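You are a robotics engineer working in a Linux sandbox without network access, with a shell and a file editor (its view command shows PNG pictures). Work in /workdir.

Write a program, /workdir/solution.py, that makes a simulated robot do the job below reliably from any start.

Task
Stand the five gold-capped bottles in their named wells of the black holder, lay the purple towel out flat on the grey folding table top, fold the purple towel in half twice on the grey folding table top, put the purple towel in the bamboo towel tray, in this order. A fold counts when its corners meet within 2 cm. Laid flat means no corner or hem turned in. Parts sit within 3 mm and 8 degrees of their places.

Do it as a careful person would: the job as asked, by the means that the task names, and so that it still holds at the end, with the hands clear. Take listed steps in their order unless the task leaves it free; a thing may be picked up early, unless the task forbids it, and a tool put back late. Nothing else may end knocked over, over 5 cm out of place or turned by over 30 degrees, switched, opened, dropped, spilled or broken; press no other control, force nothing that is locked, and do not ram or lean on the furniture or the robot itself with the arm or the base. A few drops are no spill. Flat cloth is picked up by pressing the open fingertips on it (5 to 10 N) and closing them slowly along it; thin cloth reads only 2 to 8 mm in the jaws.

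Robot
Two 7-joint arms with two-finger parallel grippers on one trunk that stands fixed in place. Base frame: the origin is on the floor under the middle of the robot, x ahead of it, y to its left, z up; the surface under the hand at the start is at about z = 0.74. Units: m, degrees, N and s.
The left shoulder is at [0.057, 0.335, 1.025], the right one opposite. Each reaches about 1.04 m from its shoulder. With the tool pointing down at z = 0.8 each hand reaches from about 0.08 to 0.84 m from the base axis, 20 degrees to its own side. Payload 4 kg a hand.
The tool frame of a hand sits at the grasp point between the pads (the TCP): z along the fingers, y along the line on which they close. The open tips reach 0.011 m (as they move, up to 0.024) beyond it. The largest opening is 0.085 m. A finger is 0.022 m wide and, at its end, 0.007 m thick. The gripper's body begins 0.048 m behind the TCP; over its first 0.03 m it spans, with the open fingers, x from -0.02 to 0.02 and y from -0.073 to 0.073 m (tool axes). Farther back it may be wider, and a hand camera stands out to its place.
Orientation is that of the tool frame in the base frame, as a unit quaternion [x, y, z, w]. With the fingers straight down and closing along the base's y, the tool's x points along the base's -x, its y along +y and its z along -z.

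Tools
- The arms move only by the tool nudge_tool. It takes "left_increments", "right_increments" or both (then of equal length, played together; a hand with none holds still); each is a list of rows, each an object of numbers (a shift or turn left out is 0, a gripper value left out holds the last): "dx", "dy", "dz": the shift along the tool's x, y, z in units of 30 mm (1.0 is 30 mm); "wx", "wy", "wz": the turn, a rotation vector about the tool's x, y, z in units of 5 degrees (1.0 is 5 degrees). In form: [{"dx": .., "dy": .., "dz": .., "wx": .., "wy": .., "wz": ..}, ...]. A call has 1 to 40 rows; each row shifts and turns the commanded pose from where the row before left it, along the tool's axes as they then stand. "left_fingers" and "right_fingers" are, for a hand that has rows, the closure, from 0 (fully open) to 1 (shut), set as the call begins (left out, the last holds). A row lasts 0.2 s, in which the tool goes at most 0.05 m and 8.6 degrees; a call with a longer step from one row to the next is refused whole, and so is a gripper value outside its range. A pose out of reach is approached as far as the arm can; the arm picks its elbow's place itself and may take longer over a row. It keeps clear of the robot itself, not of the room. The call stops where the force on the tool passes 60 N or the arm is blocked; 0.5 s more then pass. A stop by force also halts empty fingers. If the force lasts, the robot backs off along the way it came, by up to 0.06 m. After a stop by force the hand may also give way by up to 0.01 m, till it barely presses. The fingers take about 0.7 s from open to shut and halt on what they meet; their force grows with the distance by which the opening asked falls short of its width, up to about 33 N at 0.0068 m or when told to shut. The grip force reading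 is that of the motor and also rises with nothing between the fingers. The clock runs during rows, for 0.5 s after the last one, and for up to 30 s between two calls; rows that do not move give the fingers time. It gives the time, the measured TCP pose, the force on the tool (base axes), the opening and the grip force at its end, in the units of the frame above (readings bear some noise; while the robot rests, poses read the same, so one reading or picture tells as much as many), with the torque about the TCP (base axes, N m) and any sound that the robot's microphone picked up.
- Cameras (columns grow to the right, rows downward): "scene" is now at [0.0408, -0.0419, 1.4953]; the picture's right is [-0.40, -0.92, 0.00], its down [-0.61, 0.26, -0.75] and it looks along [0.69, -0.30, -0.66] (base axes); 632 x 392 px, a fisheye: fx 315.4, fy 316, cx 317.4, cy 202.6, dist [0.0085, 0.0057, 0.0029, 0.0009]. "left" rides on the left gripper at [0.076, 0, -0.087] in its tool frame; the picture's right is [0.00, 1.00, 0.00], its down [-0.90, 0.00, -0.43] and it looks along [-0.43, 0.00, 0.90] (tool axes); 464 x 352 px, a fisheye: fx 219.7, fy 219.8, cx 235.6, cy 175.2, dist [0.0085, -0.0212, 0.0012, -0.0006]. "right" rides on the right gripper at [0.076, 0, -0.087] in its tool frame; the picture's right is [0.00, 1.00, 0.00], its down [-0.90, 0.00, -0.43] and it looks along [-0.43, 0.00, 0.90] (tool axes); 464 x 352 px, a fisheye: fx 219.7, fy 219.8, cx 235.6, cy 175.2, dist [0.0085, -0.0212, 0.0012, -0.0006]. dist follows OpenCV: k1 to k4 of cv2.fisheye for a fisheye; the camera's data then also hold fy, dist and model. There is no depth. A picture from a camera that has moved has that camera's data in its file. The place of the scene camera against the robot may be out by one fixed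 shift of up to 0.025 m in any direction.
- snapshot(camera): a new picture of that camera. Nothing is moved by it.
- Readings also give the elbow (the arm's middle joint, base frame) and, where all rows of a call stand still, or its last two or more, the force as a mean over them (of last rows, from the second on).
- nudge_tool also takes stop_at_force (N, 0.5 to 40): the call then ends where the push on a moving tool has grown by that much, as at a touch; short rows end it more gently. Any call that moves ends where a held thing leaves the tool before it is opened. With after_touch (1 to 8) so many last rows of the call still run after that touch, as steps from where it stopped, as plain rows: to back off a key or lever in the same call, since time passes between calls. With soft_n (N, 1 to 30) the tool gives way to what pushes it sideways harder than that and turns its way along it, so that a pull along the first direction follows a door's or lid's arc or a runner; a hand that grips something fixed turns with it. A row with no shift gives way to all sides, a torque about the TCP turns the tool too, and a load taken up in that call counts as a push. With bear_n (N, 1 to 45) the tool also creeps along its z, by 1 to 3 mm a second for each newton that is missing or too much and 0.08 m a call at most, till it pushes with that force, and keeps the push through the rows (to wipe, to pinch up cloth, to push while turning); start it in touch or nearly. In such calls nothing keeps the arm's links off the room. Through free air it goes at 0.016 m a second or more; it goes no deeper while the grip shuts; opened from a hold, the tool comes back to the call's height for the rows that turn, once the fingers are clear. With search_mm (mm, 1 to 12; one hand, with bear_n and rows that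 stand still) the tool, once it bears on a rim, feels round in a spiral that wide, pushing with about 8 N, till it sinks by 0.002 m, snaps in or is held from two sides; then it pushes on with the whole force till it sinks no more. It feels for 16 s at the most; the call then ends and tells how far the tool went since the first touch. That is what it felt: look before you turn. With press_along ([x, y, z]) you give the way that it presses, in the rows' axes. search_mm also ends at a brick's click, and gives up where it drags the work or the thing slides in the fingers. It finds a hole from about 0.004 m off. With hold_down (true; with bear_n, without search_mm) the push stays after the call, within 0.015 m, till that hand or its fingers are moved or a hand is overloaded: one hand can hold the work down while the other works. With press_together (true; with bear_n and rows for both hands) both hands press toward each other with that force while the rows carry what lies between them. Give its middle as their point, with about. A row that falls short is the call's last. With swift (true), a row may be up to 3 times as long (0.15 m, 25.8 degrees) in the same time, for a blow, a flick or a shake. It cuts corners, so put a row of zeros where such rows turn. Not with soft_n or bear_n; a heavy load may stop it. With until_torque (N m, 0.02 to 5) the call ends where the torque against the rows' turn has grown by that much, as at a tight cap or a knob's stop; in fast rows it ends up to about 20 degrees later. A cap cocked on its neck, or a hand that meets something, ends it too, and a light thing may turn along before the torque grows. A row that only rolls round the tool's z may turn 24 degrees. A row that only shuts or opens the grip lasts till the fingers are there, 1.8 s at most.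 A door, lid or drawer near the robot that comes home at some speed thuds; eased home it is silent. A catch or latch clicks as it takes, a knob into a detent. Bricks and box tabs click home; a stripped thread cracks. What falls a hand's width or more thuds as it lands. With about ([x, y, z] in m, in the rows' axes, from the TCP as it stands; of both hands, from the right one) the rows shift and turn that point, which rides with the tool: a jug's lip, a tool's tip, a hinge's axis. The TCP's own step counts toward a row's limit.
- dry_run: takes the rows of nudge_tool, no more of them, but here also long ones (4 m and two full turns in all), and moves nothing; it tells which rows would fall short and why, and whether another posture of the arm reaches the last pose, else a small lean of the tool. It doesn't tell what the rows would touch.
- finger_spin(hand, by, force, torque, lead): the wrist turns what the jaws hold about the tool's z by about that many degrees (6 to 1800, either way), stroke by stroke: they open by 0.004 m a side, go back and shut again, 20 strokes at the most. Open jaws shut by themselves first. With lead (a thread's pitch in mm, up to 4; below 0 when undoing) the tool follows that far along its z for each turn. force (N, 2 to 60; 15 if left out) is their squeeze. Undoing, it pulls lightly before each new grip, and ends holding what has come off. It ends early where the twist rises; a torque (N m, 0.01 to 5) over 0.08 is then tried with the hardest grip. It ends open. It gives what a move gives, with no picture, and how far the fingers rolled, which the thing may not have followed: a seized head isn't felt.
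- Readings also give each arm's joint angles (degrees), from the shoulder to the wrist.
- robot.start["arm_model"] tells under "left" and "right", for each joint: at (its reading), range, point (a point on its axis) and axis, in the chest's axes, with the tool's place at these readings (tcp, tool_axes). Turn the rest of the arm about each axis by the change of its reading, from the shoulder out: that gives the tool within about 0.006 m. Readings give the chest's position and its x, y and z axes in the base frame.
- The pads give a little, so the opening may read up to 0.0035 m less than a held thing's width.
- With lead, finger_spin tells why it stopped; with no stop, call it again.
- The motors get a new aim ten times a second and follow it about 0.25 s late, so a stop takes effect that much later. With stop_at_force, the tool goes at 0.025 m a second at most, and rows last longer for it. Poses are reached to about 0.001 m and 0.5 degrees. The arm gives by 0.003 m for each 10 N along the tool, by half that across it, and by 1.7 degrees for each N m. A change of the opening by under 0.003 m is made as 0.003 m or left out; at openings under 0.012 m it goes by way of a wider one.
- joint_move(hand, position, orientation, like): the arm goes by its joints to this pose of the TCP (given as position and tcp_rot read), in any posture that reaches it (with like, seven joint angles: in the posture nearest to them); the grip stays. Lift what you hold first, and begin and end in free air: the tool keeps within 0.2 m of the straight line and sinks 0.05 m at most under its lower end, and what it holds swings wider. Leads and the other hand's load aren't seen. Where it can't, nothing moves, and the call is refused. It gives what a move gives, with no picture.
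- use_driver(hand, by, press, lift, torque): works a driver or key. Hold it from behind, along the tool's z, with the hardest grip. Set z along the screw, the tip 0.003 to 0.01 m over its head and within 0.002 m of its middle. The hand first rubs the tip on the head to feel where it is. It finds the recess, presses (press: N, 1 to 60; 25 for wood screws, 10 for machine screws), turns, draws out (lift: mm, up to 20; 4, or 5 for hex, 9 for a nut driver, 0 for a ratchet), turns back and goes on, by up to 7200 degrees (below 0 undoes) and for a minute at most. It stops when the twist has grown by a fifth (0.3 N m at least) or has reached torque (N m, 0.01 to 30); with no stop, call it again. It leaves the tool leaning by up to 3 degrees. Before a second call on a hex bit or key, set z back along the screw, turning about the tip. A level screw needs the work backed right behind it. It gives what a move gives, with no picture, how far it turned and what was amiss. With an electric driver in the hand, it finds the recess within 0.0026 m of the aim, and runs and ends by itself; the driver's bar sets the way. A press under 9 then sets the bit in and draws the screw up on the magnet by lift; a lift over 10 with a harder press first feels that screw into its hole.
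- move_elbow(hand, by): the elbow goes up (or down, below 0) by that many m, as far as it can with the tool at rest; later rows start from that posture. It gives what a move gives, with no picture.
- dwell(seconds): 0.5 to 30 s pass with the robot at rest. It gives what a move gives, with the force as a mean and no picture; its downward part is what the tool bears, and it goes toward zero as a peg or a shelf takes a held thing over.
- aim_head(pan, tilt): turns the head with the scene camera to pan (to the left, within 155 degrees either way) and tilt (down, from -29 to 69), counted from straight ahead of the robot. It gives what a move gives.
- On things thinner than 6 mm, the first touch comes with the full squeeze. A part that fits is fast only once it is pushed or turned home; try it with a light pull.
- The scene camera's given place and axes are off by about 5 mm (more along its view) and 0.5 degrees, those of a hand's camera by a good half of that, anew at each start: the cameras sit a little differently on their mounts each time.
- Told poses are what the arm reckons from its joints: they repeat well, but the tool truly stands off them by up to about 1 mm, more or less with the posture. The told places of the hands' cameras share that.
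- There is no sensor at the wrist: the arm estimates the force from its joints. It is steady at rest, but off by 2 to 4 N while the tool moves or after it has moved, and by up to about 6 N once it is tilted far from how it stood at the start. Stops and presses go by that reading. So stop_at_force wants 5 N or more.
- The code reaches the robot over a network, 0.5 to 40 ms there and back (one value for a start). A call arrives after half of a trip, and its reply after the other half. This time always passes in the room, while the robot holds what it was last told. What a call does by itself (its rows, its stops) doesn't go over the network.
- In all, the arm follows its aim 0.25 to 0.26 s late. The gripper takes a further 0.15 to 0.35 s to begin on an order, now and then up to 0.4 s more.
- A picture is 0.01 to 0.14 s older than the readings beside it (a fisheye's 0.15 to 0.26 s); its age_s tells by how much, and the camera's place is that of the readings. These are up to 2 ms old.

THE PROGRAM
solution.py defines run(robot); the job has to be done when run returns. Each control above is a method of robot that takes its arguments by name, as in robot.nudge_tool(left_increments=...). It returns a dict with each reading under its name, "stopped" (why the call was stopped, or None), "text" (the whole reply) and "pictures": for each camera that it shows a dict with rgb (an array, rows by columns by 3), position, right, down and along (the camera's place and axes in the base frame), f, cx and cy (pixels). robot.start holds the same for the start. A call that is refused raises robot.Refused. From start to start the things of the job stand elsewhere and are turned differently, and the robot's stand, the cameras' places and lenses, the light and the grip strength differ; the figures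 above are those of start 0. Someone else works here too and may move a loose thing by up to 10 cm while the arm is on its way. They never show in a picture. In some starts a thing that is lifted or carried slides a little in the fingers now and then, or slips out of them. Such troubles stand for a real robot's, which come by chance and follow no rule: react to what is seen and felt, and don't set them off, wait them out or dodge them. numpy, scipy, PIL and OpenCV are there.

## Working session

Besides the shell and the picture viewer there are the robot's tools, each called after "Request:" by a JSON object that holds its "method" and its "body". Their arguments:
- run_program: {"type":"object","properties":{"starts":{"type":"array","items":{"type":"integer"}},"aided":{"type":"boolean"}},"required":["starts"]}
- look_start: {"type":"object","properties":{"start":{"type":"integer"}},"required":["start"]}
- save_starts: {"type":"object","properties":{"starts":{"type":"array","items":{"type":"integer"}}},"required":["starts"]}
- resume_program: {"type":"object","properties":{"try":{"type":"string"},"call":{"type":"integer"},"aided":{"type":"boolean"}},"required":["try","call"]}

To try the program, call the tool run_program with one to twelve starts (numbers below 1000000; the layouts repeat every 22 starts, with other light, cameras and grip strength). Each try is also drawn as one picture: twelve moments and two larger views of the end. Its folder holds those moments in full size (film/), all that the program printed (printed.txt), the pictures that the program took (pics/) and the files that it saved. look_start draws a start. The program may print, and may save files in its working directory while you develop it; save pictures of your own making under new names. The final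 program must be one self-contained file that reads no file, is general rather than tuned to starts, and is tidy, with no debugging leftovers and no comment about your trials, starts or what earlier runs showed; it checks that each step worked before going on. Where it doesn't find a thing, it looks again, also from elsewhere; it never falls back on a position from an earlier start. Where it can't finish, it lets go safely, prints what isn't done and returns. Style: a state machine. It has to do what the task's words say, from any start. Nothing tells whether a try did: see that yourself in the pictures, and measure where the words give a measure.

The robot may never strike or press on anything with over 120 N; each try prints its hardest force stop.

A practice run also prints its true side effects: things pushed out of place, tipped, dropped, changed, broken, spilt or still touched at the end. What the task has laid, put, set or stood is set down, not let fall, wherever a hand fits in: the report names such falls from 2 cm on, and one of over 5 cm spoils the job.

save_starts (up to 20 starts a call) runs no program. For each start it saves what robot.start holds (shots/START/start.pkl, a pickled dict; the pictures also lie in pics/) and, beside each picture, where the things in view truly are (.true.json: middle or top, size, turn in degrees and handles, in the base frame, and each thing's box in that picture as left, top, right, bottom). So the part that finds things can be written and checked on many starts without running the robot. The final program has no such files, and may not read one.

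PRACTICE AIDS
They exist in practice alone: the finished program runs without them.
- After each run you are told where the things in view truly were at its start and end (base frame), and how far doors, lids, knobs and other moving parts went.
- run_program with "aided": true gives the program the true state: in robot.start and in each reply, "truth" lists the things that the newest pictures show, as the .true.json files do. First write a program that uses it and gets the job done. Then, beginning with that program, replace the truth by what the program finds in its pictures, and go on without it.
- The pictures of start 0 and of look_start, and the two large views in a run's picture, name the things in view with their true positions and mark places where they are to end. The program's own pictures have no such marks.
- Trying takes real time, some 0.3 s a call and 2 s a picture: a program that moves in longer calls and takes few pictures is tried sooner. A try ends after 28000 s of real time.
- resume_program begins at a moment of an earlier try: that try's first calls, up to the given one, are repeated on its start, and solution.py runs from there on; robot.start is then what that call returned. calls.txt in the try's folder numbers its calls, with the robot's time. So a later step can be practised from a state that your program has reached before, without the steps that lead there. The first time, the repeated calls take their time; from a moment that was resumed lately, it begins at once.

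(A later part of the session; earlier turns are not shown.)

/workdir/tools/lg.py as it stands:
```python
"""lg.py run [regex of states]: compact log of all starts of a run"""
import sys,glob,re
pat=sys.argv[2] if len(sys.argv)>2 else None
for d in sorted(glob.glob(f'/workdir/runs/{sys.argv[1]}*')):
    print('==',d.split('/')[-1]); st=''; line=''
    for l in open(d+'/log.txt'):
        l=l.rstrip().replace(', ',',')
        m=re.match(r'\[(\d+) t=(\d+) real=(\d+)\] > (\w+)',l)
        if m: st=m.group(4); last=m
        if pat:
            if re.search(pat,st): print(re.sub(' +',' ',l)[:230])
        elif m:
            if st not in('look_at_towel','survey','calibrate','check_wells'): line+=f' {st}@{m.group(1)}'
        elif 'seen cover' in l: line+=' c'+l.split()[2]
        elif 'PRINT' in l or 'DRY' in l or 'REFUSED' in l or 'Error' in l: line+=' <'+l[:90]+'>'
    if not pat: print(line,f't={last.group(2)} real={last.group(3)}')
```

```bash
cd /workdir; python tools/lg.py 028 | sed 's/<PRINT Not done[^>]*>//'; python tools/fs.py 028
```

```text
== 028_start242
 find_work_spot@13 c0.308 spread@18 c0.996 spread@36 c1.013 fold_once@53 check_first_fold@64 c0.504 fold_twice@67 check_second_fold@79 c0.282 stow@82 check_tray@97 c0.25 finish@99  t=231 real=749
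== 028_start243
 find_work_spot@13 <PRINT look_at_towel: stopped in row 15 (left hand): the arm was blocked; the commanded pos> recover@16 <PRINT look_at_towel: a pose was out of reach> recover@19 <PRINT look_at_towel: a pose was out of reach> recover@22 <PRINT look_at_towel: a pose was out of reach> recover@25 <PRINT look_at_towel: a pose was out of reach> recover@28 finish@30  t=52 real=78
== 028_start244
 find_work_spot@13 c0.304 spread@18 c1.002 fold_once@35 check_first_fold@46 c0.474 fold_twice@49 check_second_fold@61 c0.251 stow@64 check_tray@81 c0.193 finish@84  t=212 real=704
== 028_start245
 find_work_spot@13 c0.334 spread@18 c0.999 fold_once@35 check_first_fold@46 c0.508 fold_twice@49 check_second_fold@61 c0.27 stow@64 check_tray@80 c0.258 finish@83  t=200 real=607
== 028_start247
 find_work_spot@13 c0.334 spread@18 c1.0 fold_once@35 check_first_fold@46 c0.497 fold_twice@49 check_second_fold@63 c0.278 stow@66 check_tray@82 c0.228 finish@85  t=198 real=583
== 028_start248
 find_work_spot@13 c0.288 spread@18 <[36] DRY {'right hand would fall short': 'row 3 (row 3: the arm would meet the other arm; > c0.838 spread@37 c0.988 spread@55 c1.002 fold_once@72 check_first_fold@83 c0.503 fold_twice@86 check_second_fold@100 c0.273 stow@103 check_tray@118 c0.223 finish@120  t=280 real=892
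== 028_start250
 find_work_spot@13 c0.314 shake_out@17 c0.409 spread@34 c0.528 spread@54 c0.998 fold_once@71 check_first_fold@82 c0.493 fold_twice@85 check_second_fold@99 c0.272 stow@102 check_tray@118 c0.256 finish@121  t=299 real=971
== 028_start251
 find_work_spot@13 c0.329 spread@18 c0.99 fold_once@35 check_first_fold@46 c0.494 fold_twice@49 check_second_fold@63 c0.278 stow@66 check_tray@82 c0.167 finish@87  t=211 real=653
== 028_start254
 find_work_spot@13 c0.336 spread@18 c1.003 fold_once@35 check_first_fold@46 c0.446 fold_twice@49 check_second_fold@61 c0.247 stow@64 check_tray@80 c0.236 finish@83  t=194 real=594
== 028_start257
 find_work_spot@13 c0.35 spread@18 c1.002 fold_once@35 check_first_fold@46 c0.5 fold_twice@49 check_second_fold@61 c0.273 stow@64 check_tray@80 c0.273 finish@83  t=199 real=635
== 028_start242 53 [3, 0, 1, 2] flat [[164,166,6],[-149,158,15],[-146,-153,5],[167,-149,7]]
   f1 [[160,166,5],[157,170,10],[163,-142,18],[163,-150,6]] B-A [-3  4] C-D [0 8]
      seen cover 0.504 box [86,6] [156,323] 0.6
   f2 [[161,166,4],[157,168,9],[169,179,5],[170,170,18]] rel [[-4,2],[8,13],[9,4]] worst 16
      seen cover 0.282 box [91,100] [169,169] -0.5
   tr [[12,486,11],[12,454,14],[30,464,9],[33,452,27]] rel [[0,-32],[18,-22],[21,-34]] worst 40
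      seen cover 0.25 box [-51,406] [164,155] -10.3
== 028_start244 35 [0, 3, 2, 1] flat [[155,161,3],[-162,156,3],[-166,-154,3],[146,-152,8]]
   f1 [[154,159,3],[164,145,13],[183,-142,3],[147,-153,3]] B-A [ 10 -14] C-D [36 11]
      seen cover 0.474 box [84,4] [147,317] 4.5
   f2 [[154,157,3],[169,141,7],[168,159,10],[134,158,22]] rel [[15,-16],[14,2],[-20,1]] worst 39
      seen cover 0.251 box [86,85] [162,162] -10.4
   tr [[-74,433,8],[-68,443,11],[-64,478,8],[-72,451,25]] rel [[6,10],[10,45],[2,18]] worst 46
      seen cover 0.193 box [-113,406] [133,127] 12.9
== 028_start245 35 [0, 3, 2, 1] flat [[164,157,3],[-149,154,3],[-151,-155,3],[155,-157,14]]
   f1 [[164,155,3],[175,152,19],[184,-150,10],[156,-159,9]] B-A [11 -3] C-D [28  9]
      seen cover 0.508 box [100,-2] [158,320] 0.7
   f2 [[164,154,3],[178,155,8],[183,164,12],[158,152,21]] rel [[14,1],[19,10],[-6,-2]] worst 28
      seen cover 0.27 box [103,85] [164,166] 0.4
   tr [[-101,414,8],[-89,418,14],[-74,418,9],[-93,410,27]] rel [[12,4],[27,4],[8,-4]] worst 27
      seen cover 0.258 box [-150,344] [170,156] 10.4
== 028_start247 35 [0, 3, 2, 1] flat [[166,152,3],[-147,162,3],[-163,-147,3],[145,-159,11]]
   f1 [[163,148,3],[154,160,26],[150,-138,20],[142,-161,10]] B-A [-9 12] C-D [ 8 23]
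      seen cover 0.497 box [85,2] [153,323] -2.2
   f2 [[163,148,3],[160,166,6],[182,162,3],[166,172,16]] rel [[-3,18],[19,14],[3,24]] worst 24
      seen cover 0.278 box [92,96] [165,171] -6.5
   tr [[-26,434,8],[-37,450,9],[-13,458,8],[-7,442,8]] rel [[-11,16],[13,24],[19,8]] worst 31
      seen cover 0.228 box [-58,381] [135,169] 0.5
== 028_start248 72 [0, 1, 2, 3] flat [[160,156,3],[-145,159,6],[-153,-149,10],[161,-157,5]]
   f1 [[159,157,3],[153,162,23],[164,-142,8],[159,-157,5]] B-A [-6  5] C-D [ 5 15]
      seen cover 0.503 box [84,5] [156,323] 0.4
   f2 [[160,156,3],[158,167,6],[169,185,3],[164,180,12]] rel [[-2,11],[9,29],[4,24]] worst 30
      seen cover 0.273 box [88,103] [160,172] -0.5
   tr [[21,458,13],[15,468,20],[19,493,9],[17,487,23]] rel [[-6,10],[-2,35],[-4,29]] worst 35
      seen cover 0.223 box [-47,419] [157,142] 4.0
== 028_start250 71 [1, 0, 3, 2] flat [[156,144,11],[-151,158,7],[-158,-149,20],[153,-167,3]]
   f1 [[153,144,10],[151,150,23],[151,-154,9],[149,-167,3]] B-A [-2  6] C-D [ 2 13]
      seen cover 0.493 box [78,-6] [155,317] -1.2
   f2 [[156,144,3],[156,150,7],[167,166,14],[163,162,19]] rel [[0,6],[11,22],[7,18]] worst 25
      seen cover 0.272 box [83,92] [162,170] -1.5
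   tr [[38,422,9],[18,440,9],[34,452,13],[26,448,18]] rel [[-20,18],[-4,30],[-12,26]] worst 30
      seen cover 0.256 box [-42,371] [151,168] -1.2
== 028_start251 35 [0, 3, 2, 1] flat [[168,144,3],[-144,153,3],[-159,-155,3],[146,-169,7]]
   f1 [[168,144,3],[165,148,21],[153,-152,19],[145,-170,6]] B-A [-3  4] C-D [ 8 18]
      seen cover 0.494 box [89,-4] [154,322] -3.4
   f2 [[168,143,3],[169,152,9],[180,167,3],[168,154,20]] rel [[1,9],[12,24],[0,11]] worst 27
      seen cover 0.278 box [96,91] [166,172] -4.8
   tr [[-83,343,8],[-82,358,9],[-62,384,8],[-64,369,17]] rel [[1,15],[21,41],[19,26]] worst 46
      seen cover 0.167 box [-108,329] [107,145] 21.2
== 028_start254 35 [0, 3, 2, 1] flat [[156,156,3],[-159,158,3],[-167,-151,3],[142,-156,10]]
   f1 [[158,156,3],[95,165,13],[97,-146,15],[140,-156,10]] B-A [-63   9] C-D [-43  10]
      seen cover 0.446 box [83,5] [141,321] -2.6
   f2 [[158,156,3],[93,166,12],[118,190,12],[162,168,20]] rel [[-65,10],[-40,34],[4,12]] worst 69
      seen cover 0.247 box [90,103] [146,172] -1.1
   tr [[-33,409,8],[-92,410,11],[-52,431,21],[-23,414,32]] rel [[-59,1],[-19,22],[10,5]] worst 69
      seen cover 0.236 box [-95,347] [147,162] 0.9
== 028_start257 35 [0, 3, 2, 1] flat [[167,150,3],[-147,156,3],[-154,-154,3],[152,-161,14]]
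   f1 [[172,150,3],[156,160,24],[141,-145,19],[148,-161,14]] B-A [-16  10] C-D [-7 16]
      seen cover 0.5 box [84,3] [156,325] -3.7
   f2 [[174,150,3],[162,164,10],[186,156,3],[186,154,21]] rel [[-12,14],[12,6],[12,4]] worst 26
      seen cover 0.273 box [96,91] [166,168] -5.4
   tr [[-5,426,8],[-24,446,12],[3,438,8],[16,424,13]] rel [[-19,20],[8,12],[21,-2]] worst 46
      seen cover 0.273 box [-85,375] [170,164] -12.7
```

```bash
cd /workdir && ls && wc -l src/*.py && cat solution.py && cat exp.py && cat dev.py
```

```text
__pycache__
build.py
cam.py
counter.txt
dev.py
exp.py
lib0.py
lib1.py
pics
runs
shots
solution.py
src
start0
tools
v
  384 src/a_base.py
  140 src/b_things.py
  138 src/c_bottles.py
   93 src/d_towel.py
  102 src/e_plans.py
  325 src/m_job.py
  259 src/n_towel.py
   41 src/z_end.py
 1482 total
import sys
sys.path.insert(0,'/workdir')
from exp import *
M.MAX_VISITS=5
P=M.Pinch; L,Rt=M.LEFT,M.RIGHT
k=[242,243,244,245,247,248,250,251,254,257].index(START)
M.V=V=dict(release=.045,comb=(.015,.06),pinch2=P(.045,.019,8,.008),from_far=.07,dx=.005,dy=-.003,tilts=(0,),h=.035,open=.03,comb2=(.06,.012))
if k%2: V.update(release=.032,comb=(0.0,.06))
V.update([dict(),dict(tilts=(-30,-22,-15,0),h=.03),dict(pinch2=P(.058,.025,7,.01),comb2=(.075,.012)),dict(pinch2=P(.058,.025,7,.01),comb2=(.075,.012),tilts=(-30,-22,-15,0),h=.03),dict(from_far=.05)][k//2])
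S=P(.07,.03,8,.014)
V['carry']=[(L,90,S),(Rt,0,S),(Rt,225,S),(Rt,270,S),(Rt,180,S)][k%5]
def run(robot):
    log(V)
    R,extra=setup(robot)
    trace(M,R,extra); M.run(R)
"""dev-only: shared set-up of the towel experiments"""
import sys
sys.path.insert(0,'/workdir')
from dev import *
M=load()
def setup(robot,bottles=False):
    R=Proxy(robot)
    if not bottles: M.Job.check_wells=lambda self: self.find_work_spot
    O=lambda: np.array([*R.J.work_spot,0.74])
    def extra(J,n):
        if n=='find_work_spot': log('   spot',J.work_spot,J.work_room,'table',J.table.centre)
        if n in('look_at_towel','check_first_fold','check_second_fold','check_tray') and J.towel:
            R.towel('   ',O()); b=J.towel.frame()
            log('    seen cover',round(J.towel.cover,3),'box',mm(b.centre-J.work_spot),mm(b.size),round(b.yaw,1),'corners',[(mm(c.point-J.work_spot),round(float(c.doubt),1)) for c in J.towel.corners])
    def hook(k,r):
        if R.tag in('shake_out','spread','fold_once','fold_twice','stow','unfold'):
            hs=[h for h in M.HANDS if h+'_increments' in k]; t=R.thing('purple')
            tips={h:M.pose_from(r[h+'_position'],M.Rotation.from_quat(r[h+'_tcp_rot']),0) for h in hs}
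            log(f'      [{R.n}]',*[f"{h[0]} {mm(M.tip_of(p)-O())} y{p[3]:.0f} l{np.round(p[4:]).astype(int).tolist()} w{r[h+'_grip_width']*1000:.1f} F{np.round(r[h+'_force']).astype(int).tolist()}".replace(', ',',') for h,p in tips.items()],str(mm(np.array(t['own_corners'])-O())).replace(', ',',') if t else '')
    R.hook=hook
    return R,extra
"""dev-only: a proxy round the robot that logs calls and saves pictures with the truth"""
import os,re,time,pickle,glob,types,sys,traceback
import numpy as np, cv2
m=re.search(r'start(\d+)',os.getcwd()); START=int(m.group(1)) if m else 0
LOG=open('log.txt','a') if m else sys.stdout
def rnd(x):
    if isinstance(x,(np.ndarray,float,np.floating)): return np.round(np.asarray(x,float),4).tolist()
    if isinstance(x,(list,tuple)): return [rnd(v) for v in x]
    if isinstance(x,dict): return {k:rnd(v) for k,v in x.items()}
    return x
def log(*a): print(*map(rnd,a),file=LOG,flush=True)
mm=lambda v: np.round(np.array(v)*1000).astype(int).tolist()
def load():
    src='\n\n'.join(open(f).read() for f in sorted(glob.glob('/workdir/src/*.py')))
    if m: open('program.py','w').write(src)
    M=types.ModuleType('prog'); exec(compile(src,'program.py' if m else '/workdir/build.py','exec'),M.__dict__)
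    if not m: open('/workdir/build.py','w').write(src)
    return M
class Proxy:
    def __init__(s,r):
        s._r=r; s.start=r.start; s.Refused=r.Refused; s.n=0; s.truth={}; s.last=r.start; s.t0=time.time(); s.tag=''; s.J=None; s.hook=None; s._take(r.start)
    def _take(s,reply):
        for t in reply.get('truth') or []: s.truth[t['name']]=t
    def thing(s,word):
        for n,t in s.truth.items():
            if n.startswith(word): return t
    def towel(s,tag='',o=(0,0,0)):
        t=s.thing('purple towel')
        if t: log(f'[{s.n}]',tag,'towel',mm(np.array(t['own_corners'])-o),'top',t['top_z'],'open',t['lies_open'])
    def show(s,h,tag=''):
        l=s.last
        log(f'[{s.n} t={l["t"]:.0f} real={time.time()-s.t0:.0f}]',tag,h,l[h+'_position'],'F',l[h+'_force'],'w',l[h+'_grip_width'],'q',[round(x) for x in l[h+'_joint angles']])
    def __getattr__(s,name):
        f=getattr(s._r,name)
        def call(*a,**k):
            try: r=f(*a,**k)
            except s.Refused as e:
                log(f'[{s.n}] REFUSED',name,str(e)[:300]); raise
            s.n+=1; s._take(r)
            if 'left_position' in r: s.last=r
            if name=='snapshot':
                cam=k.get('camera') or a[0]; p=r['pictures'][cam]
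                pickle.dump({**({'mount':s.J.mount} if s.J is not None and s.J.mount.any() else {}),'pic':p,'truth':list(s.truth.values()),'r':{k:v for k,v in s.last.items() if k not in('pictures','truth')}},open(f'p{s.n:03d}_{s.tag}_{cam}.pkl','wb'))
            if s.hook and name=='nudge_tool': s.hook(k,r)
            if name=='dry_run':
                bad=[x for x in r if 'would fall short' in x]
                if bad: log(f'[{s.n}] DRY',str({x:r[x] for x in bad})[:250])
            else:
                short=[l for l in r.get('text','').split('\n') if 'short' in l or 'sound' in l.lower() or 'heard' in l.lower()]
                if r.get('stopped') or short: log(f'[{s.n}] STOP',r.get('stopped'),short)
            return r
        return call
def trace(M,R,extra=None):
    """log every state with the truth"""
    import functools,builtins
    M.__dict__['print']=lambda *a: (log('PRINT',*a),builtins.print(*a))
    def wrapf(n,f):
        @functools.wraps(f)
        def g(self,*a,**k):
            R.tag=n; R.J=self; log(f'[{R.n} t={R.last["t"]:.0f} real={time.time()-R.t0:.0f}] >',n,getattr(self,'bottle_name','') or '')
            try: return f(self,*a,**k)
            except (M.Setback,R.Refused): raise
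            except Exception: log(traceback.format_exc()); raise
            finally:
                if extra: extra(self,n)
        return g
    import inspect
    src=inspect.getsource if False else None
    for n in STATES:
        if hasattr(M.Job,n): setattr(M.Job,n,wrapf(n,getattr(M.Job,n)))
STATES='survey calibrate check_wells find_bottles pick_bottle insert_bottle pick_up_fallen stand_up_fallen recover finish find_work_spot look_at_towel shake_out spread tow fold_once check_first_fold fold_twice check_second_fold stow check_tray'.split()
```

```bash
cd /workdir && cat src/a_base.py src/b_things.py
```

```text
"""Stand five bottles in their wells, then spread the towel, fold it twice and put it in the tray.

The program is a state machine (class Job). Every state looks first, acts, and names the next
state; a step that did not work leads back to a look. The left hand's camera does the measuring,
after it has been calibrated on the labels of the holder.

A pose is the vector [x, y, z, yaw, lean_x, lean_y]: the TCP in the base frame, the turn of the
downward tool about the vertical, and the direction and angle by which the fingers lean.
Units are metres, degrees and newtons.
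"""
import collections
import copy
import itertools

import cv2
import numpy as np
from scipy import ndimage, optimize
from scipy.spatial.transform import Rotation

LEFT, RIGHT = "left", "right"
HANDS = (LEFT, RIGHT)
SIDE = {LEFT: 1, RIGHT: -1}

# The robot
SHOULDER = {LEFT: np.array([0.057, 0.335, 1.025]), RIGHT: np.array([0.057, -0.335, 1.025])}
UPPER_ARM, FOREARM, WRIST_TO_TCP = 0.4208, 0.3143, 0.3095
WRIST_NEAREST, WRIST_FARTHEST, WRIST_BEND = 0.275, 0.705, 102.0
YAW_MIDDLE, YAW_SPAN = 140.0, 140.0
FULL_OPENING = 0.0853
CAMERA_ON_TOOL = np.array([0.076, 0.0, -0.087])
VIEWING_LEAN = 6.0
POINTING_DOWN = Rotation.from_quat([0, 1, 0, 0])

# The things
TABLE_Z = 0.74
TABLE_SIZE = np.array([0.6, 1.26])
TRAY_SIZE, TRAY_FLOOR_Z, TRAY_RIM_Z = 0.235, 0.745, 0.762
HOLDER_SIZE, HOLDER_TOP_Z = np.array([0.068, 0.232]), 0.762
WELL_PITCH, WELL_FLOOR_Z = 0.0456, 0.747
LABEL_WIDTH = 0.016
BOTTLE_WIDTH, BODY_HEIGHT, BOTTLE_HEIGHT, CAP_RADIUS = 0.028, 0.04, 0.074, 0.008
TOWEL_SIDE, TOWEL_Z = 0.316, 0.743

# Tints, as the logarithms of red and of blue over green, relative to the table top
BOTTLE_TINTS = {"white": np.array([0.043, -0.043]), "red": np.array([0.62, -0.04]),
                "pink": np.array([0.29, 0.04]), "blue": np.array([-0.19, 0.2]),
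                "green": np.array([-0.26, -0.31])}
BAMBOO, PURPLE = np.array([0.25, -0.37]), np.array([0.28, 0.42])

SQUARE = np.array([[0.5, 0.5], [-0.5, 0.5], [-0.5, -0.5], [0.5, -0.5]])


class Setback(Exception):
    """A step did not go as planned."""


# ---------------------------------------------------------------------------------------------
# Geometry
# ---------------------------------------------------------------------------------------------

def norm(vector):
    return np.linalg.norm(vector, axis=-1)


def unit(vector):
    return vector / np.maximum(norm(vector), 1e-9)[..., None]


def direction(degrees):
    return np.stack([np.cos(np.radians(degrees)), np.sin(np.radians(degrees))], -1)


def heading(vector):
    return np.degrees(np.arctan2(vector[..., 1], vector[..., 0]))


def wrap(degrees, period=360.0):
    return (degrees + period / 2) % period - period / 2


def turned(points, degrees):
    """Plane points turned about the origin."""
    return np.asarray(points) @ direction(np.array([degrees, degrees + 90.0]))


def at_height(points, z):
    points = np.asarray(points, float)
    return np.concatenate([points[..., :2], np.broadcast_to(z, points.shape[:-1])[..., None]], -1)


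def pose_at(xy, z, yaw, lean=(0.0, 0.0)):
    return np.array([xy[0], xy[1], z, yaw, lean[0], lean[1]], float)


def shifted(pose, xy=(0.0, 0.0), z=0.0):
    return pose + pose_at(xy, z, 0.0)


def leaning(lean):
    return Rotation.from_rotvec([lean[1], -lean[0], 0.0], degrees=True)


def rotation_of(pose):
    return leaning(pose[4:]) * Rotation.from_euler("z", pose[3], degrees=True) * POINTING_DOWN


def pose_from(position, rotation, near_yaw):
    axis = rotation.apply([0, 0, 1])
    lean = unit(axis[:2]) * np.degrees(np.arccos(np.clip(-axis[2], -1, 1)))
    yaw = (leaning(lean).inv() * rotation * POINTING_DOWN.inv()).as_rotvec(degrees=True)[2]
    return pose_at(position, position[2], near_yaw + wrap(yaw - near_yaw), lean)


def tool_axis(pose):
    sine, cosine = direction(norm(pose[4:]))[::-1]
    return np.array([*unit(pose[4:]) * sine, -cosine])


def tip_length(opening):
    """How far the fingertips reach beyond the TCP."""
    return np.interp(opening, [0.025, 0.042, 0.051, 0.068, 0.085],
                     [0.024, 0.0222, 0.0208, 0.0168, 0.0107])


def tip_of(pose):
    return pose[:3] + tool_axis(pose) * tip_length(0.0)


def tip_pose(xy, z, yaw, lean=(0.0, 0.0), opening=0.0):
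    """The pose that puts the point between the fingertips at xy, z."""
    pose = pose_at(xy, z, yaw, lean)
    pose[:3] -= tool_axis(pose) * tip_length(opening)
    return pose


def strain(hand, pose):
    """1 where a pose is too far off or bends the wrist too much, -1 where too near, else 0."""
    axis = tool_axis(pose)
    to_wrist = pose[:3] - WRIST_TO_TCP * axis - SHOULDER[hand]
    span = norm(to_wrist)
    if not WRIST_NEAREST < span < WRIST_FARTHEST:
        return 1 if span >= WRIST_FARTHEST else -1
    along = to_wrist / span
    cosine = (FOREARM ** 2 + span ** 2 - UPPER_ARM ** 2) / (2 * FOREARM * span)
    forearm = along * cosine - unit([0, 0, 1] - along * along[2]) * np.sqrt(1 - cosine ** 2)
    return int(forearm @ axis < np.cos(np.radians(WRIST_BEND)))


def within_reach(hand, pose, pivot=None):
    """The pose, leaned about a pivot (the fingertips) as little as the arm needs to reach it."""
    pivot = tip_of(pose) if pivot is None else pivot
    arm = rotation_of(pose).inv().apply(pose[:3] - pivot)
    outward = unit(pivot[:2] - SHOULDER[hand][:2])
    pose = pose.copy()
    while strain(hand, pose) and norm(pose[4:]) < 75:
        pose[4:] += 0.5 * outward * strain(hand, pose)
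        pose[:3] = pivot + rotation_of(pose).apply(arm)
    return pose


def usable_yaws(hand, yaw, period):
    """The equivalents of a yaw that the wrist can take."""
    middle = SIDE[hand] * YAW_MIDDLE
    options = middle + wrap(yaw - middle, period) + period * np.arange(-2, 3)
    return [option for option in options if abs(option - middle) <= YAW_SPAN]


def subdivide(paths, step, turn=8.0):
    """Equally many poses for each hand along their waypoints, the first ones left out."""
    legs = [np.diff(path, axis=0) for path in paths.values()]
    sizes = [np.maximum(norm(leg[:, :3]) / step, (abs(leg[:, 3]) + norm(leg[:, 4:])) / turn)
             for leg in legs]
    counts = np.maximum(1, np.ceil(np.max(sizes, 0))).astype(int)
    return {hand: [a + (b - a) * (i + 1) / count
                   for a, b, count in zip(path, path[1:], counts) for i in range(count)]
            for hand, path in paths.items()}


# ---------------------------------------------------------------------------------------------
# Motion
# ---------------------------------------------------------------------------------------------

class Arms:
    """Moves the hands through poses of the base frame and keeps the newest readings."""

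    MAX_ROWS = 40

    def __init__(self, robot):
        self.robot = robot
        self.pose = {}
        for hand in HANDS:
            roll = robot.start[hand + "_joint angles"][6]
            self.pose[hand] = pose_at((0, 0), 0, SIDE[hand] * (YAW_MIDDLE - roll))
        self.take(robot.start)

    def take(self, reading):
        self.reading = reading
        for hand in HANDS:
            rotation = Rotation.from_quat(reading[hand + "_tcp_rot"])
            self.pose[hand] = pose_from(reading[hand + "_position"], rotation, self.pose[hand][3])

    def opening(self, hand):
        return self.reading[hand + "_grip_width"]

    def rows(self, hand, poses):
        rows = []
        for a, b in zip([self.pose[hand]] + poses, poses):
            back = rotation_of(a).inv()
            shift = back.apply(b[:3] - a[:3]) / 0.03
            turn = (back * rotation_of(b)).as_rotvec(degrees=True) / 5.0
            rows.append(dict(zip(("dx", "dy", "dz", "wx", "wy", "wz"), map(float, [*shift, *turn]))))
        return rows

    def waypoints(self, targets):
        return {hand: [self.pose[hand], *np.atleast_2d(path)] for hand, path in targets.items()}

    def move(self, targets, step=0.045, opening=None, rest=0, lean_freely=False, **options):
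        """Go through the waypoints of each hand. Tells whether an awaited touch ended the move."""
        poses = subdivide(self.waypoints(targets), step)
        if lean_freely:
            eased = {hand: [within_reach(hand, pose) for pose in poses[hand]] for hand in poses}
            poses = subdivide(self.waypoints(eased), 0.049, 8.4)
        poses = {hand: path + path[-1:] * rest for hand, path in poses.items()}
        if opening is not None:
            closure = float(np.clip(1 - opening / FULL_OPENING, 0, 1))
            options.update({hand + "_fingers": closure for hand in poses})
        for first in range(0, max(map(len, poses.values())), self.MAX_ROWS):
            part = {hand: path[first:first + self.MAX_ROWS] for hand, path in poses.items()}
            rows = {hand + "_increments": self.rows(hand, path) for hand, path in part.items()}
            reading = self.robot.nudge_tool(**rows, **options)
            for hand, path in part.items():
                self.pose[hand] = path[len(path) // 2 if reading["stopped"] else -1]
            self.take(reading)
            missed = max(norm((self.pose[hand] - path[-1])[:3]) for hand, path in part.items())
            if "short by" in reading["text"] and missed > 0.005:
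                raise Setback("a pose was out of reach")
            if reading["stopped"]:
                if "stop_at_force" in options and "left the tool" not in reading["stopped"]:
                    return True
                raise Setback(reading["stopped"])
        return False

    def shift(self, hands, xy=(0.0, 0.0), z=0.0, **options):
        return self.move({hand: shifted(self.pose[hand], xy, z) for hand in hands}, **options)

    def set_opening(self, hands, opening, **options):
        self.shift(hands, opening=opening, **options)

    def travel(self, targets, clear_z, **options):
        """Go to the targets by way of a height that is clear of the things on the table."""
        paths = {}
        for hand, target in targets.items():
            ends = (self.pose[hand], target)
            paths[hand] = [shifted(end, z=max(0.0, clear_z - end[2])) for end in ends] + [target]
        self.move(paths, lean_freely=True, **options)

    def can_follow(self, targets):
        """Whether the hands could pass through these waypoints."""
        poses = subdivide(self.waypoints(targets), 0.2, 60.0)
        rows = {hand + "_increments": self.rows(hand, path) for hand, path in poses.items()}
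        try:
            reply = self.robot.dry_run(**rows)
        except self.robot.Refused:
            return False
        return not any("would fall short" in key for key in reply)


# ---------------------------------------------------------------------------------------------
# Pictures
# ---------------------------------------------------------------------------------------------

class Grid:
    """A level raster in the base frame: rows run along x, columns along y."""

    def __init__(self, centre, size, cell):
        self.cell = cell
        self.shape = tuple(np.round(np.broadcast_to(size, 2) / cell).astype(int))
        self.origin = np.asarray(centre)[:2] - (np.array(self.shape) - 1) * cell / 2
        self.points = self.place(np.stack(np.indices(self.shape), -1))

    def place(self, index):
        return self.origin + np.asarray(index) * self.cell

    def best(self, score):
        return self.place(np.unravel_index(np.argmax(score), self.shape))

    def read(self, image, points):
        index = np.moveaxis((points - self.origin) / self.cell, -1, 0)
        return ndimage.map_coordinates(image, index, order=1, output=float, mode="nearest")


class Box:
    """A level rectangle."""

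    def __init__(self, centre, yaw, size):
        self.centre, self.yaw, self.size = np.array(centre[:2]), yaw, np.broadcast_to(size, 2)

    def place(self, local):
        return self.centre + turned(local, self.yaw)

    def local(self, points):
        return turned(points[..., :2] - self.centre, -self.yaw)

    def distance(self, points):
        """How far points lie outside; negative within."""
        return (abs(self.local(points)) - self.size / 2).max(-1)

    def corners(self):
        return self.place(SQUARE * self.size)


class View:
    """A fisheye picture with its camera. mount corrects the camera's told place and axes."""

    def __init__(self, picture, mount=np.zeros(6)):
        self.picture = picture
        axes = np.array([picture[key] for key in ("right", "down", "along")])
        self.position = picture["position"] + mount[:3] @ axes
        self.axes = Rotation.from_rotvec(mount[3:]).as_matrix() @ axes
        self.image = picture["rgb"]

    def rays(self, points):
        """The directions of points of the room, in the camera's axes."""
        return unit((points - self.position) @ self.axes.T)

    def hits(self, rays, z):
        """Where rays meet the level z."""
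        along = rays @ self.axes
        reach = (z - self.position[2]) / np.minimum(along[..., 2], -1e-3)
        return self.position[:2] + along[..., :2] * reach[..., None]

    def pixels(self, points):
        x, y, z = np.moveaxis(self.rays(points), -1, 0)
        radius = np.maximum(np.hypot(x, y), 1e-9)
        angle = np.arctan2(radius, z)
        scale = angle * np.polyval([*self.picture["dist"][::-1], 1.0], angle ** 2) / radius
        return np.stack([self.picture["cx"] + self.picture["f"] * x * scale,
                         self.picture["cy"] + self.picture["fy"] * y * scale], -1)

    def pixel_rays(self):
        """The ray of every pixel; the slight distortion is left out."""
        rows, columns = np.indices(self.image.shape[:2])
        plane = np.stack([(columns - self.picture["cx"]) / self.picture["f"],
                          (rows - self.picture["cy"]) / self.picture["fy"]], -1)
        angle = norm(plane)[..., None]
        return np.concatenate([unit(plane) * np.sin(angle), np.cos(angle)], -1)

    def sample(self, image, points, z):
        """The values that an image of this view has at a sheet of points on the level z."""
        pixels = self.pixels(at_height(points, z)).astype(np.float32)
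        return cv2.remap(image.astype(np.float32), pixels[..., 0], pixels[..., 1], cv2.INTER_CUBIC)

    def balance(self, table):
        """Express brightness and tint relative to the table top, whatever the light."""
        spots = table.place(Grid((0, 0), table.size - 0.06, 0.01).points)
        colours = self.sample(self.image, spots, TABLE_Z).reshape(-1, 3)
        grey = (colours.min(1) > 60) & (colours.max(1) < 1.35 * colours.min(1))
        reference = np.median(colours[grey], 0) if grey.sum() > 30 else np.full(3, 150.0)
        self.colour = self.image / reference
        logs = np.log(self.colour + 0.03)
        self.brightness = logs.mean(-1)
        self.tint = logs[..., [0, 2]] - logs[..., [1]]
        return self

    def like_table(self):
        tint = cv2.GaussianBlur(self.tint, (0, 0), 1.0)
        return (norm(tint) < 0.045) & (abs(self.brightness) < 0.45)

    def hidden(self):
        """The dark areas that reach in from the picture's lower edge: the hand and the lens rim."""
        labels, _ = ndimage.label((self.brightness < -0.8) & (norm(self.tint) < 0.3))
        return np.isin(labels, labels[-1][labels[-1] > 0])

    def likeness(self, tint, hue_range=25.0):
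        """0 at the table's tint and at other hues, 1 at the given tint."""
        same_hue = abs(wrap(heading(self.tint) - heading(tint))) < hue_range
        return np.where(same_hue, self.tint @ tint / (tint @ tint), 0.0)


def viewpoint(xy, height, yaw):
    """The pose in which the left camera looks down on xy, which shows above the fingers."""
    pose = pose_at(xy, TABLE_Z + height, yaw, direction(yaw + 180.0) * VIEWING_LEAN)
    pose[:3] -= rotation_of(pose).apply(CAMERA_ON_TOOL)
    return within_reach(LEFT, pose, at_height(xy, TABLE_Z))
# ---------------------------------------------------------------------------------------------
# Finding the table, the tray and the holder
# ---------------------------------------------------------------------------------------------

def match_box(grid, signal, size, yaws, band, within=np.inf):
    """The box whose inner rim stands out most from its surroundings, and by how much."""
    patch = Grid((0, 0), (2 * int(norm(np.broadcast_to(size, 2) / 2 + band) / grid.cell) + 1) * grid.cell,
                 grid.cell)
    found = []
    for yaw in yaws:
        distance = Box((0, 0), yaw, size).distance(patch.points)
        inside, outside = (distance <= 0) & (distance > -band), (distance > 0) & (distance < band)
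        score = cv2.filter2D(signal.astype(np.float32), -1,
                             inside / inside.sum() - outside / outside.sum(),
                             borderType=cv2.BORDER_CONSTANT)
        score[norm(grid.points - grid.points.mean((0, 1))) > within] = -np.inf
        found.append((Box(grid.best(score), yaw, size), score.max()))
    return max(found, key=lambda match: match[1])


def find_table(view):
    """The top is the large area of even grey in front of the robot."""
    view.balance(Box((0.6, -0.2), 0.0, (0.4, 0.7)))
    grid = Grid((0.65, 0.0), (1.5, 2.8), 0.008)
    grey = view.sample(view.like_table(), grid.points, TABLE_Z) > 0.5
    signal = ndimage.binary_fill_holes(ndimage.binary_closing(grey, iterations=2))
    table, contrast = match_box(grid, signal, TABLE_SIZE, np.arange(-8, 9), 0.04)
    return table if contrast > 0.5 else None


def fit_table(views, table):
    """The top once more, from closer views that show only a part of its rim."""
    grid = Grid(table.centre, table.size + 0.18, 0.004)
    signal = sum(view.sample(np.where(view.like_table(), 1, -1) * (view.brightness > -0.7),
                             grid.points, TABLE_Z) for view in views)
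    return match_box(grid, signal, TABLE_SIZE, table.yaw + np.arange(-2, 2.5), 0.015, 0.06)[0]


def find_tray(view, table):
    grid = Grid(table.centre, table.size + 0.04, 0.003)
    wood = (view.likeness(BAMBOO, 16) > 0.55) & (view.likeness(BAMBOO, 16) < 2.2)
    signal = view.sample(wood, grid.points, TRAY_RIM_Z) * (table.distance(grid.points) < 0.01)
    tray, contrast = match_box(grid, signal, TRAY_SIZE, np.arange(-45, 45, 3), 0.03)
    return tray if contrast > 0.5 else None


def free_room(view, table):
    """A grid on the table, and how far each of its points is from any thing but the towel."""
    grid = Grid(table.centre, table.size + 0.04, 0.005)
    towel = ndimage.binary_dilation(view.likeness(PURPLE, 32) > 0.3, iterations=4)
    taken = view.sample(view.like_table() | towel, grid.points, TABLE_Z) < 0.5
    taken = ndimage.binary_opening(taken & (table.distance(grid.points) < -0.03), iterations=2)
    return grid, ndimage.distance_transform_cdt(~taken) * grid.cell


def darkness(view):
    return (1.0 - view.colour.max(-1)).clip(0.0, 0.6)


def find_holder(view, table):
    """The holder roughly, turned so that its labels lie toward its own -x."""
    grid = Grid(table.centre, table.size, 0.003)
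    seen = view.sample(view.image.max(-1) > 12, grid.points, HOLDER_TOP_Z) > 0.5
    signal = view.sample(darkness(view), grid.points, HOLDER_TOP_Z) * seen
    signal *= table.distance(view.hits(view.rays(at_height(grid.points, HOLDER_TOP_Z)), TABLE_Z)) < 0
    size = HOLDER_SIZE - (LABEL_WIDTH, 0)
    dark, contrast = match_box(grid, signal, size, np.arange(-90, 90, 3), 0.012)
    if contrast < 0.12:
        return None
    options = [Box(dark.place((-side * LABEL_WIDTH / 2, 0)), dark.yaw + 90 * (1 - side), HOLDER_SIZE)
               for side in (1, -1)]
    return max(options, key=lambda holder: norm(label_tints(view, holder)).sum())


def well_centre(holder, index):
    return holder.place((0.0, (index - 2) * WELL_PITCH))


def label_tints(view, holder):
    patch = Grid(((LABEL_WIDTH - HOLDER_SIZE[0]) / 2, 0), (0.008, 0.028), 0.002).points
    spots = [well_centre(holder, index) + turned(patch, holder.yaw) for index in range(5)]
    return np.array([np.median(view.sample(view.tint, spot, HOLDER_TOP_Z), (0, 1)) for spot in spots])


def read_labels(view, holder):
    """The index of each bottle's well, or None where the labels' colours do not fit."""
    misfit = norm(np.array(list(BOTTLE_TINTS.values()))[:, None] - label_tints(view, holder))
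    bottles, wells = optimize.linear_sum_assignment(misfit)
    return dict(zip(BOTTLE_TINTS, wells)) if np.median(misfit[bottles, wells]) < 0.2 else None


def holder_edges(view, holder, reach):
    """Rays to the rim of the holder's dark part, with their levels and the model's sides."""
    near, far, end = LABEL_WIDTH - HOLDER_SIZE[0] / 2, HOLDER_SIZE[0] / 2, HOLDER_SIZE[1] / 2
    lengthwise, across = np.linspace(-0.11, 0.11, 45), np.linspace(-0.011, 0.029, 21)
    sides = [((1, 0), far, lengthwise), ((-1, 0), -near, lengthwise),
             ((0, 1), end, across), ((0, -1), end, across)]
    offsets = np.arange(-reach, reach, 0.00025)
    signal, found = darkness(view), []
    for normal, distance, along in sides:
        normal = np.array(normal, float)
        wall_shows = holder.local(view.position) @ normal > distance and normal[0] >= 0
        z = TABLE_Z if wall_shows else HOLDER_TOP_Z
        local = along[:, None, None] * abs(normal[::-1]) + (distance + offsets)[:, None] * normal
        points = holder.place(local)
        fall = -ndimage.gaussian_filter1d(view.sample(signal, points, z), 3, order=1)
        for row, index in enumerate(fall.argmax(1)):
            if fall[row, index] > 0.008 and 0 < index < len(offsets) - 1:
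                found.append([*view.rays(at_height(points[row, index], z)), z, *normal, distance])
    return np.array(found).reshape(-1, 7)


def fit_holder(views, holder, mount, calibrate=False):
    """The holder's exact place, and with calibrate the camera's mount. None where it isn't there."""
    for reach in (0.009, 0.004, 0.0025):
        edges = [holder_edges(place_camera(view, mount), holder, reach) for view in views]

        def misfit(values):
            box = Box(values[:2], np.degrees(values[2]), HOLDER_SIZE)
            change = values[3:] if calibrate else mount
            gaps = [(box.local(View(view.picture, change).hits(edge[:, :3], edge[:, 3]))
                     * edge[:, 4:6]).sum(1) - edge[:, 6] for view, edge in zip(views, edges)]
            prior = values[3:] * (0.01, 0.01, 0.005, 0.02, 0.02, 0.02)[:len(values) - 3]
            return np.concatenate(gaps + [prior] * 100)

        if min(map(len, edges)) < 40:
            return None, mount
        guess = [*holder.centre, np.radians(holder.yaw), *(mount if calibrate else ())]
        fit = optimize.least_squares(misfit, guess, loss="cauchy", f_scale=reach / 5, x_scale=0.001)
        holder = Box(fit.x[:2], np.degrees(fit.x[2]), HOLDER_SIZE)
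        mount = fit.x[3:] if calibrate else mount
    fits = np.sum(abs(fit.fun[:sum(map(len, edges))]) < 0.001) > 55 * len(views)
    return (holder if fits else None), mount


def place_camera(view, mount):
    """The same view with another correction of the camera's mount."""
    moved = copy.copy(view)
    View.__init__(moved, view.picture, mount)
    return moved
```

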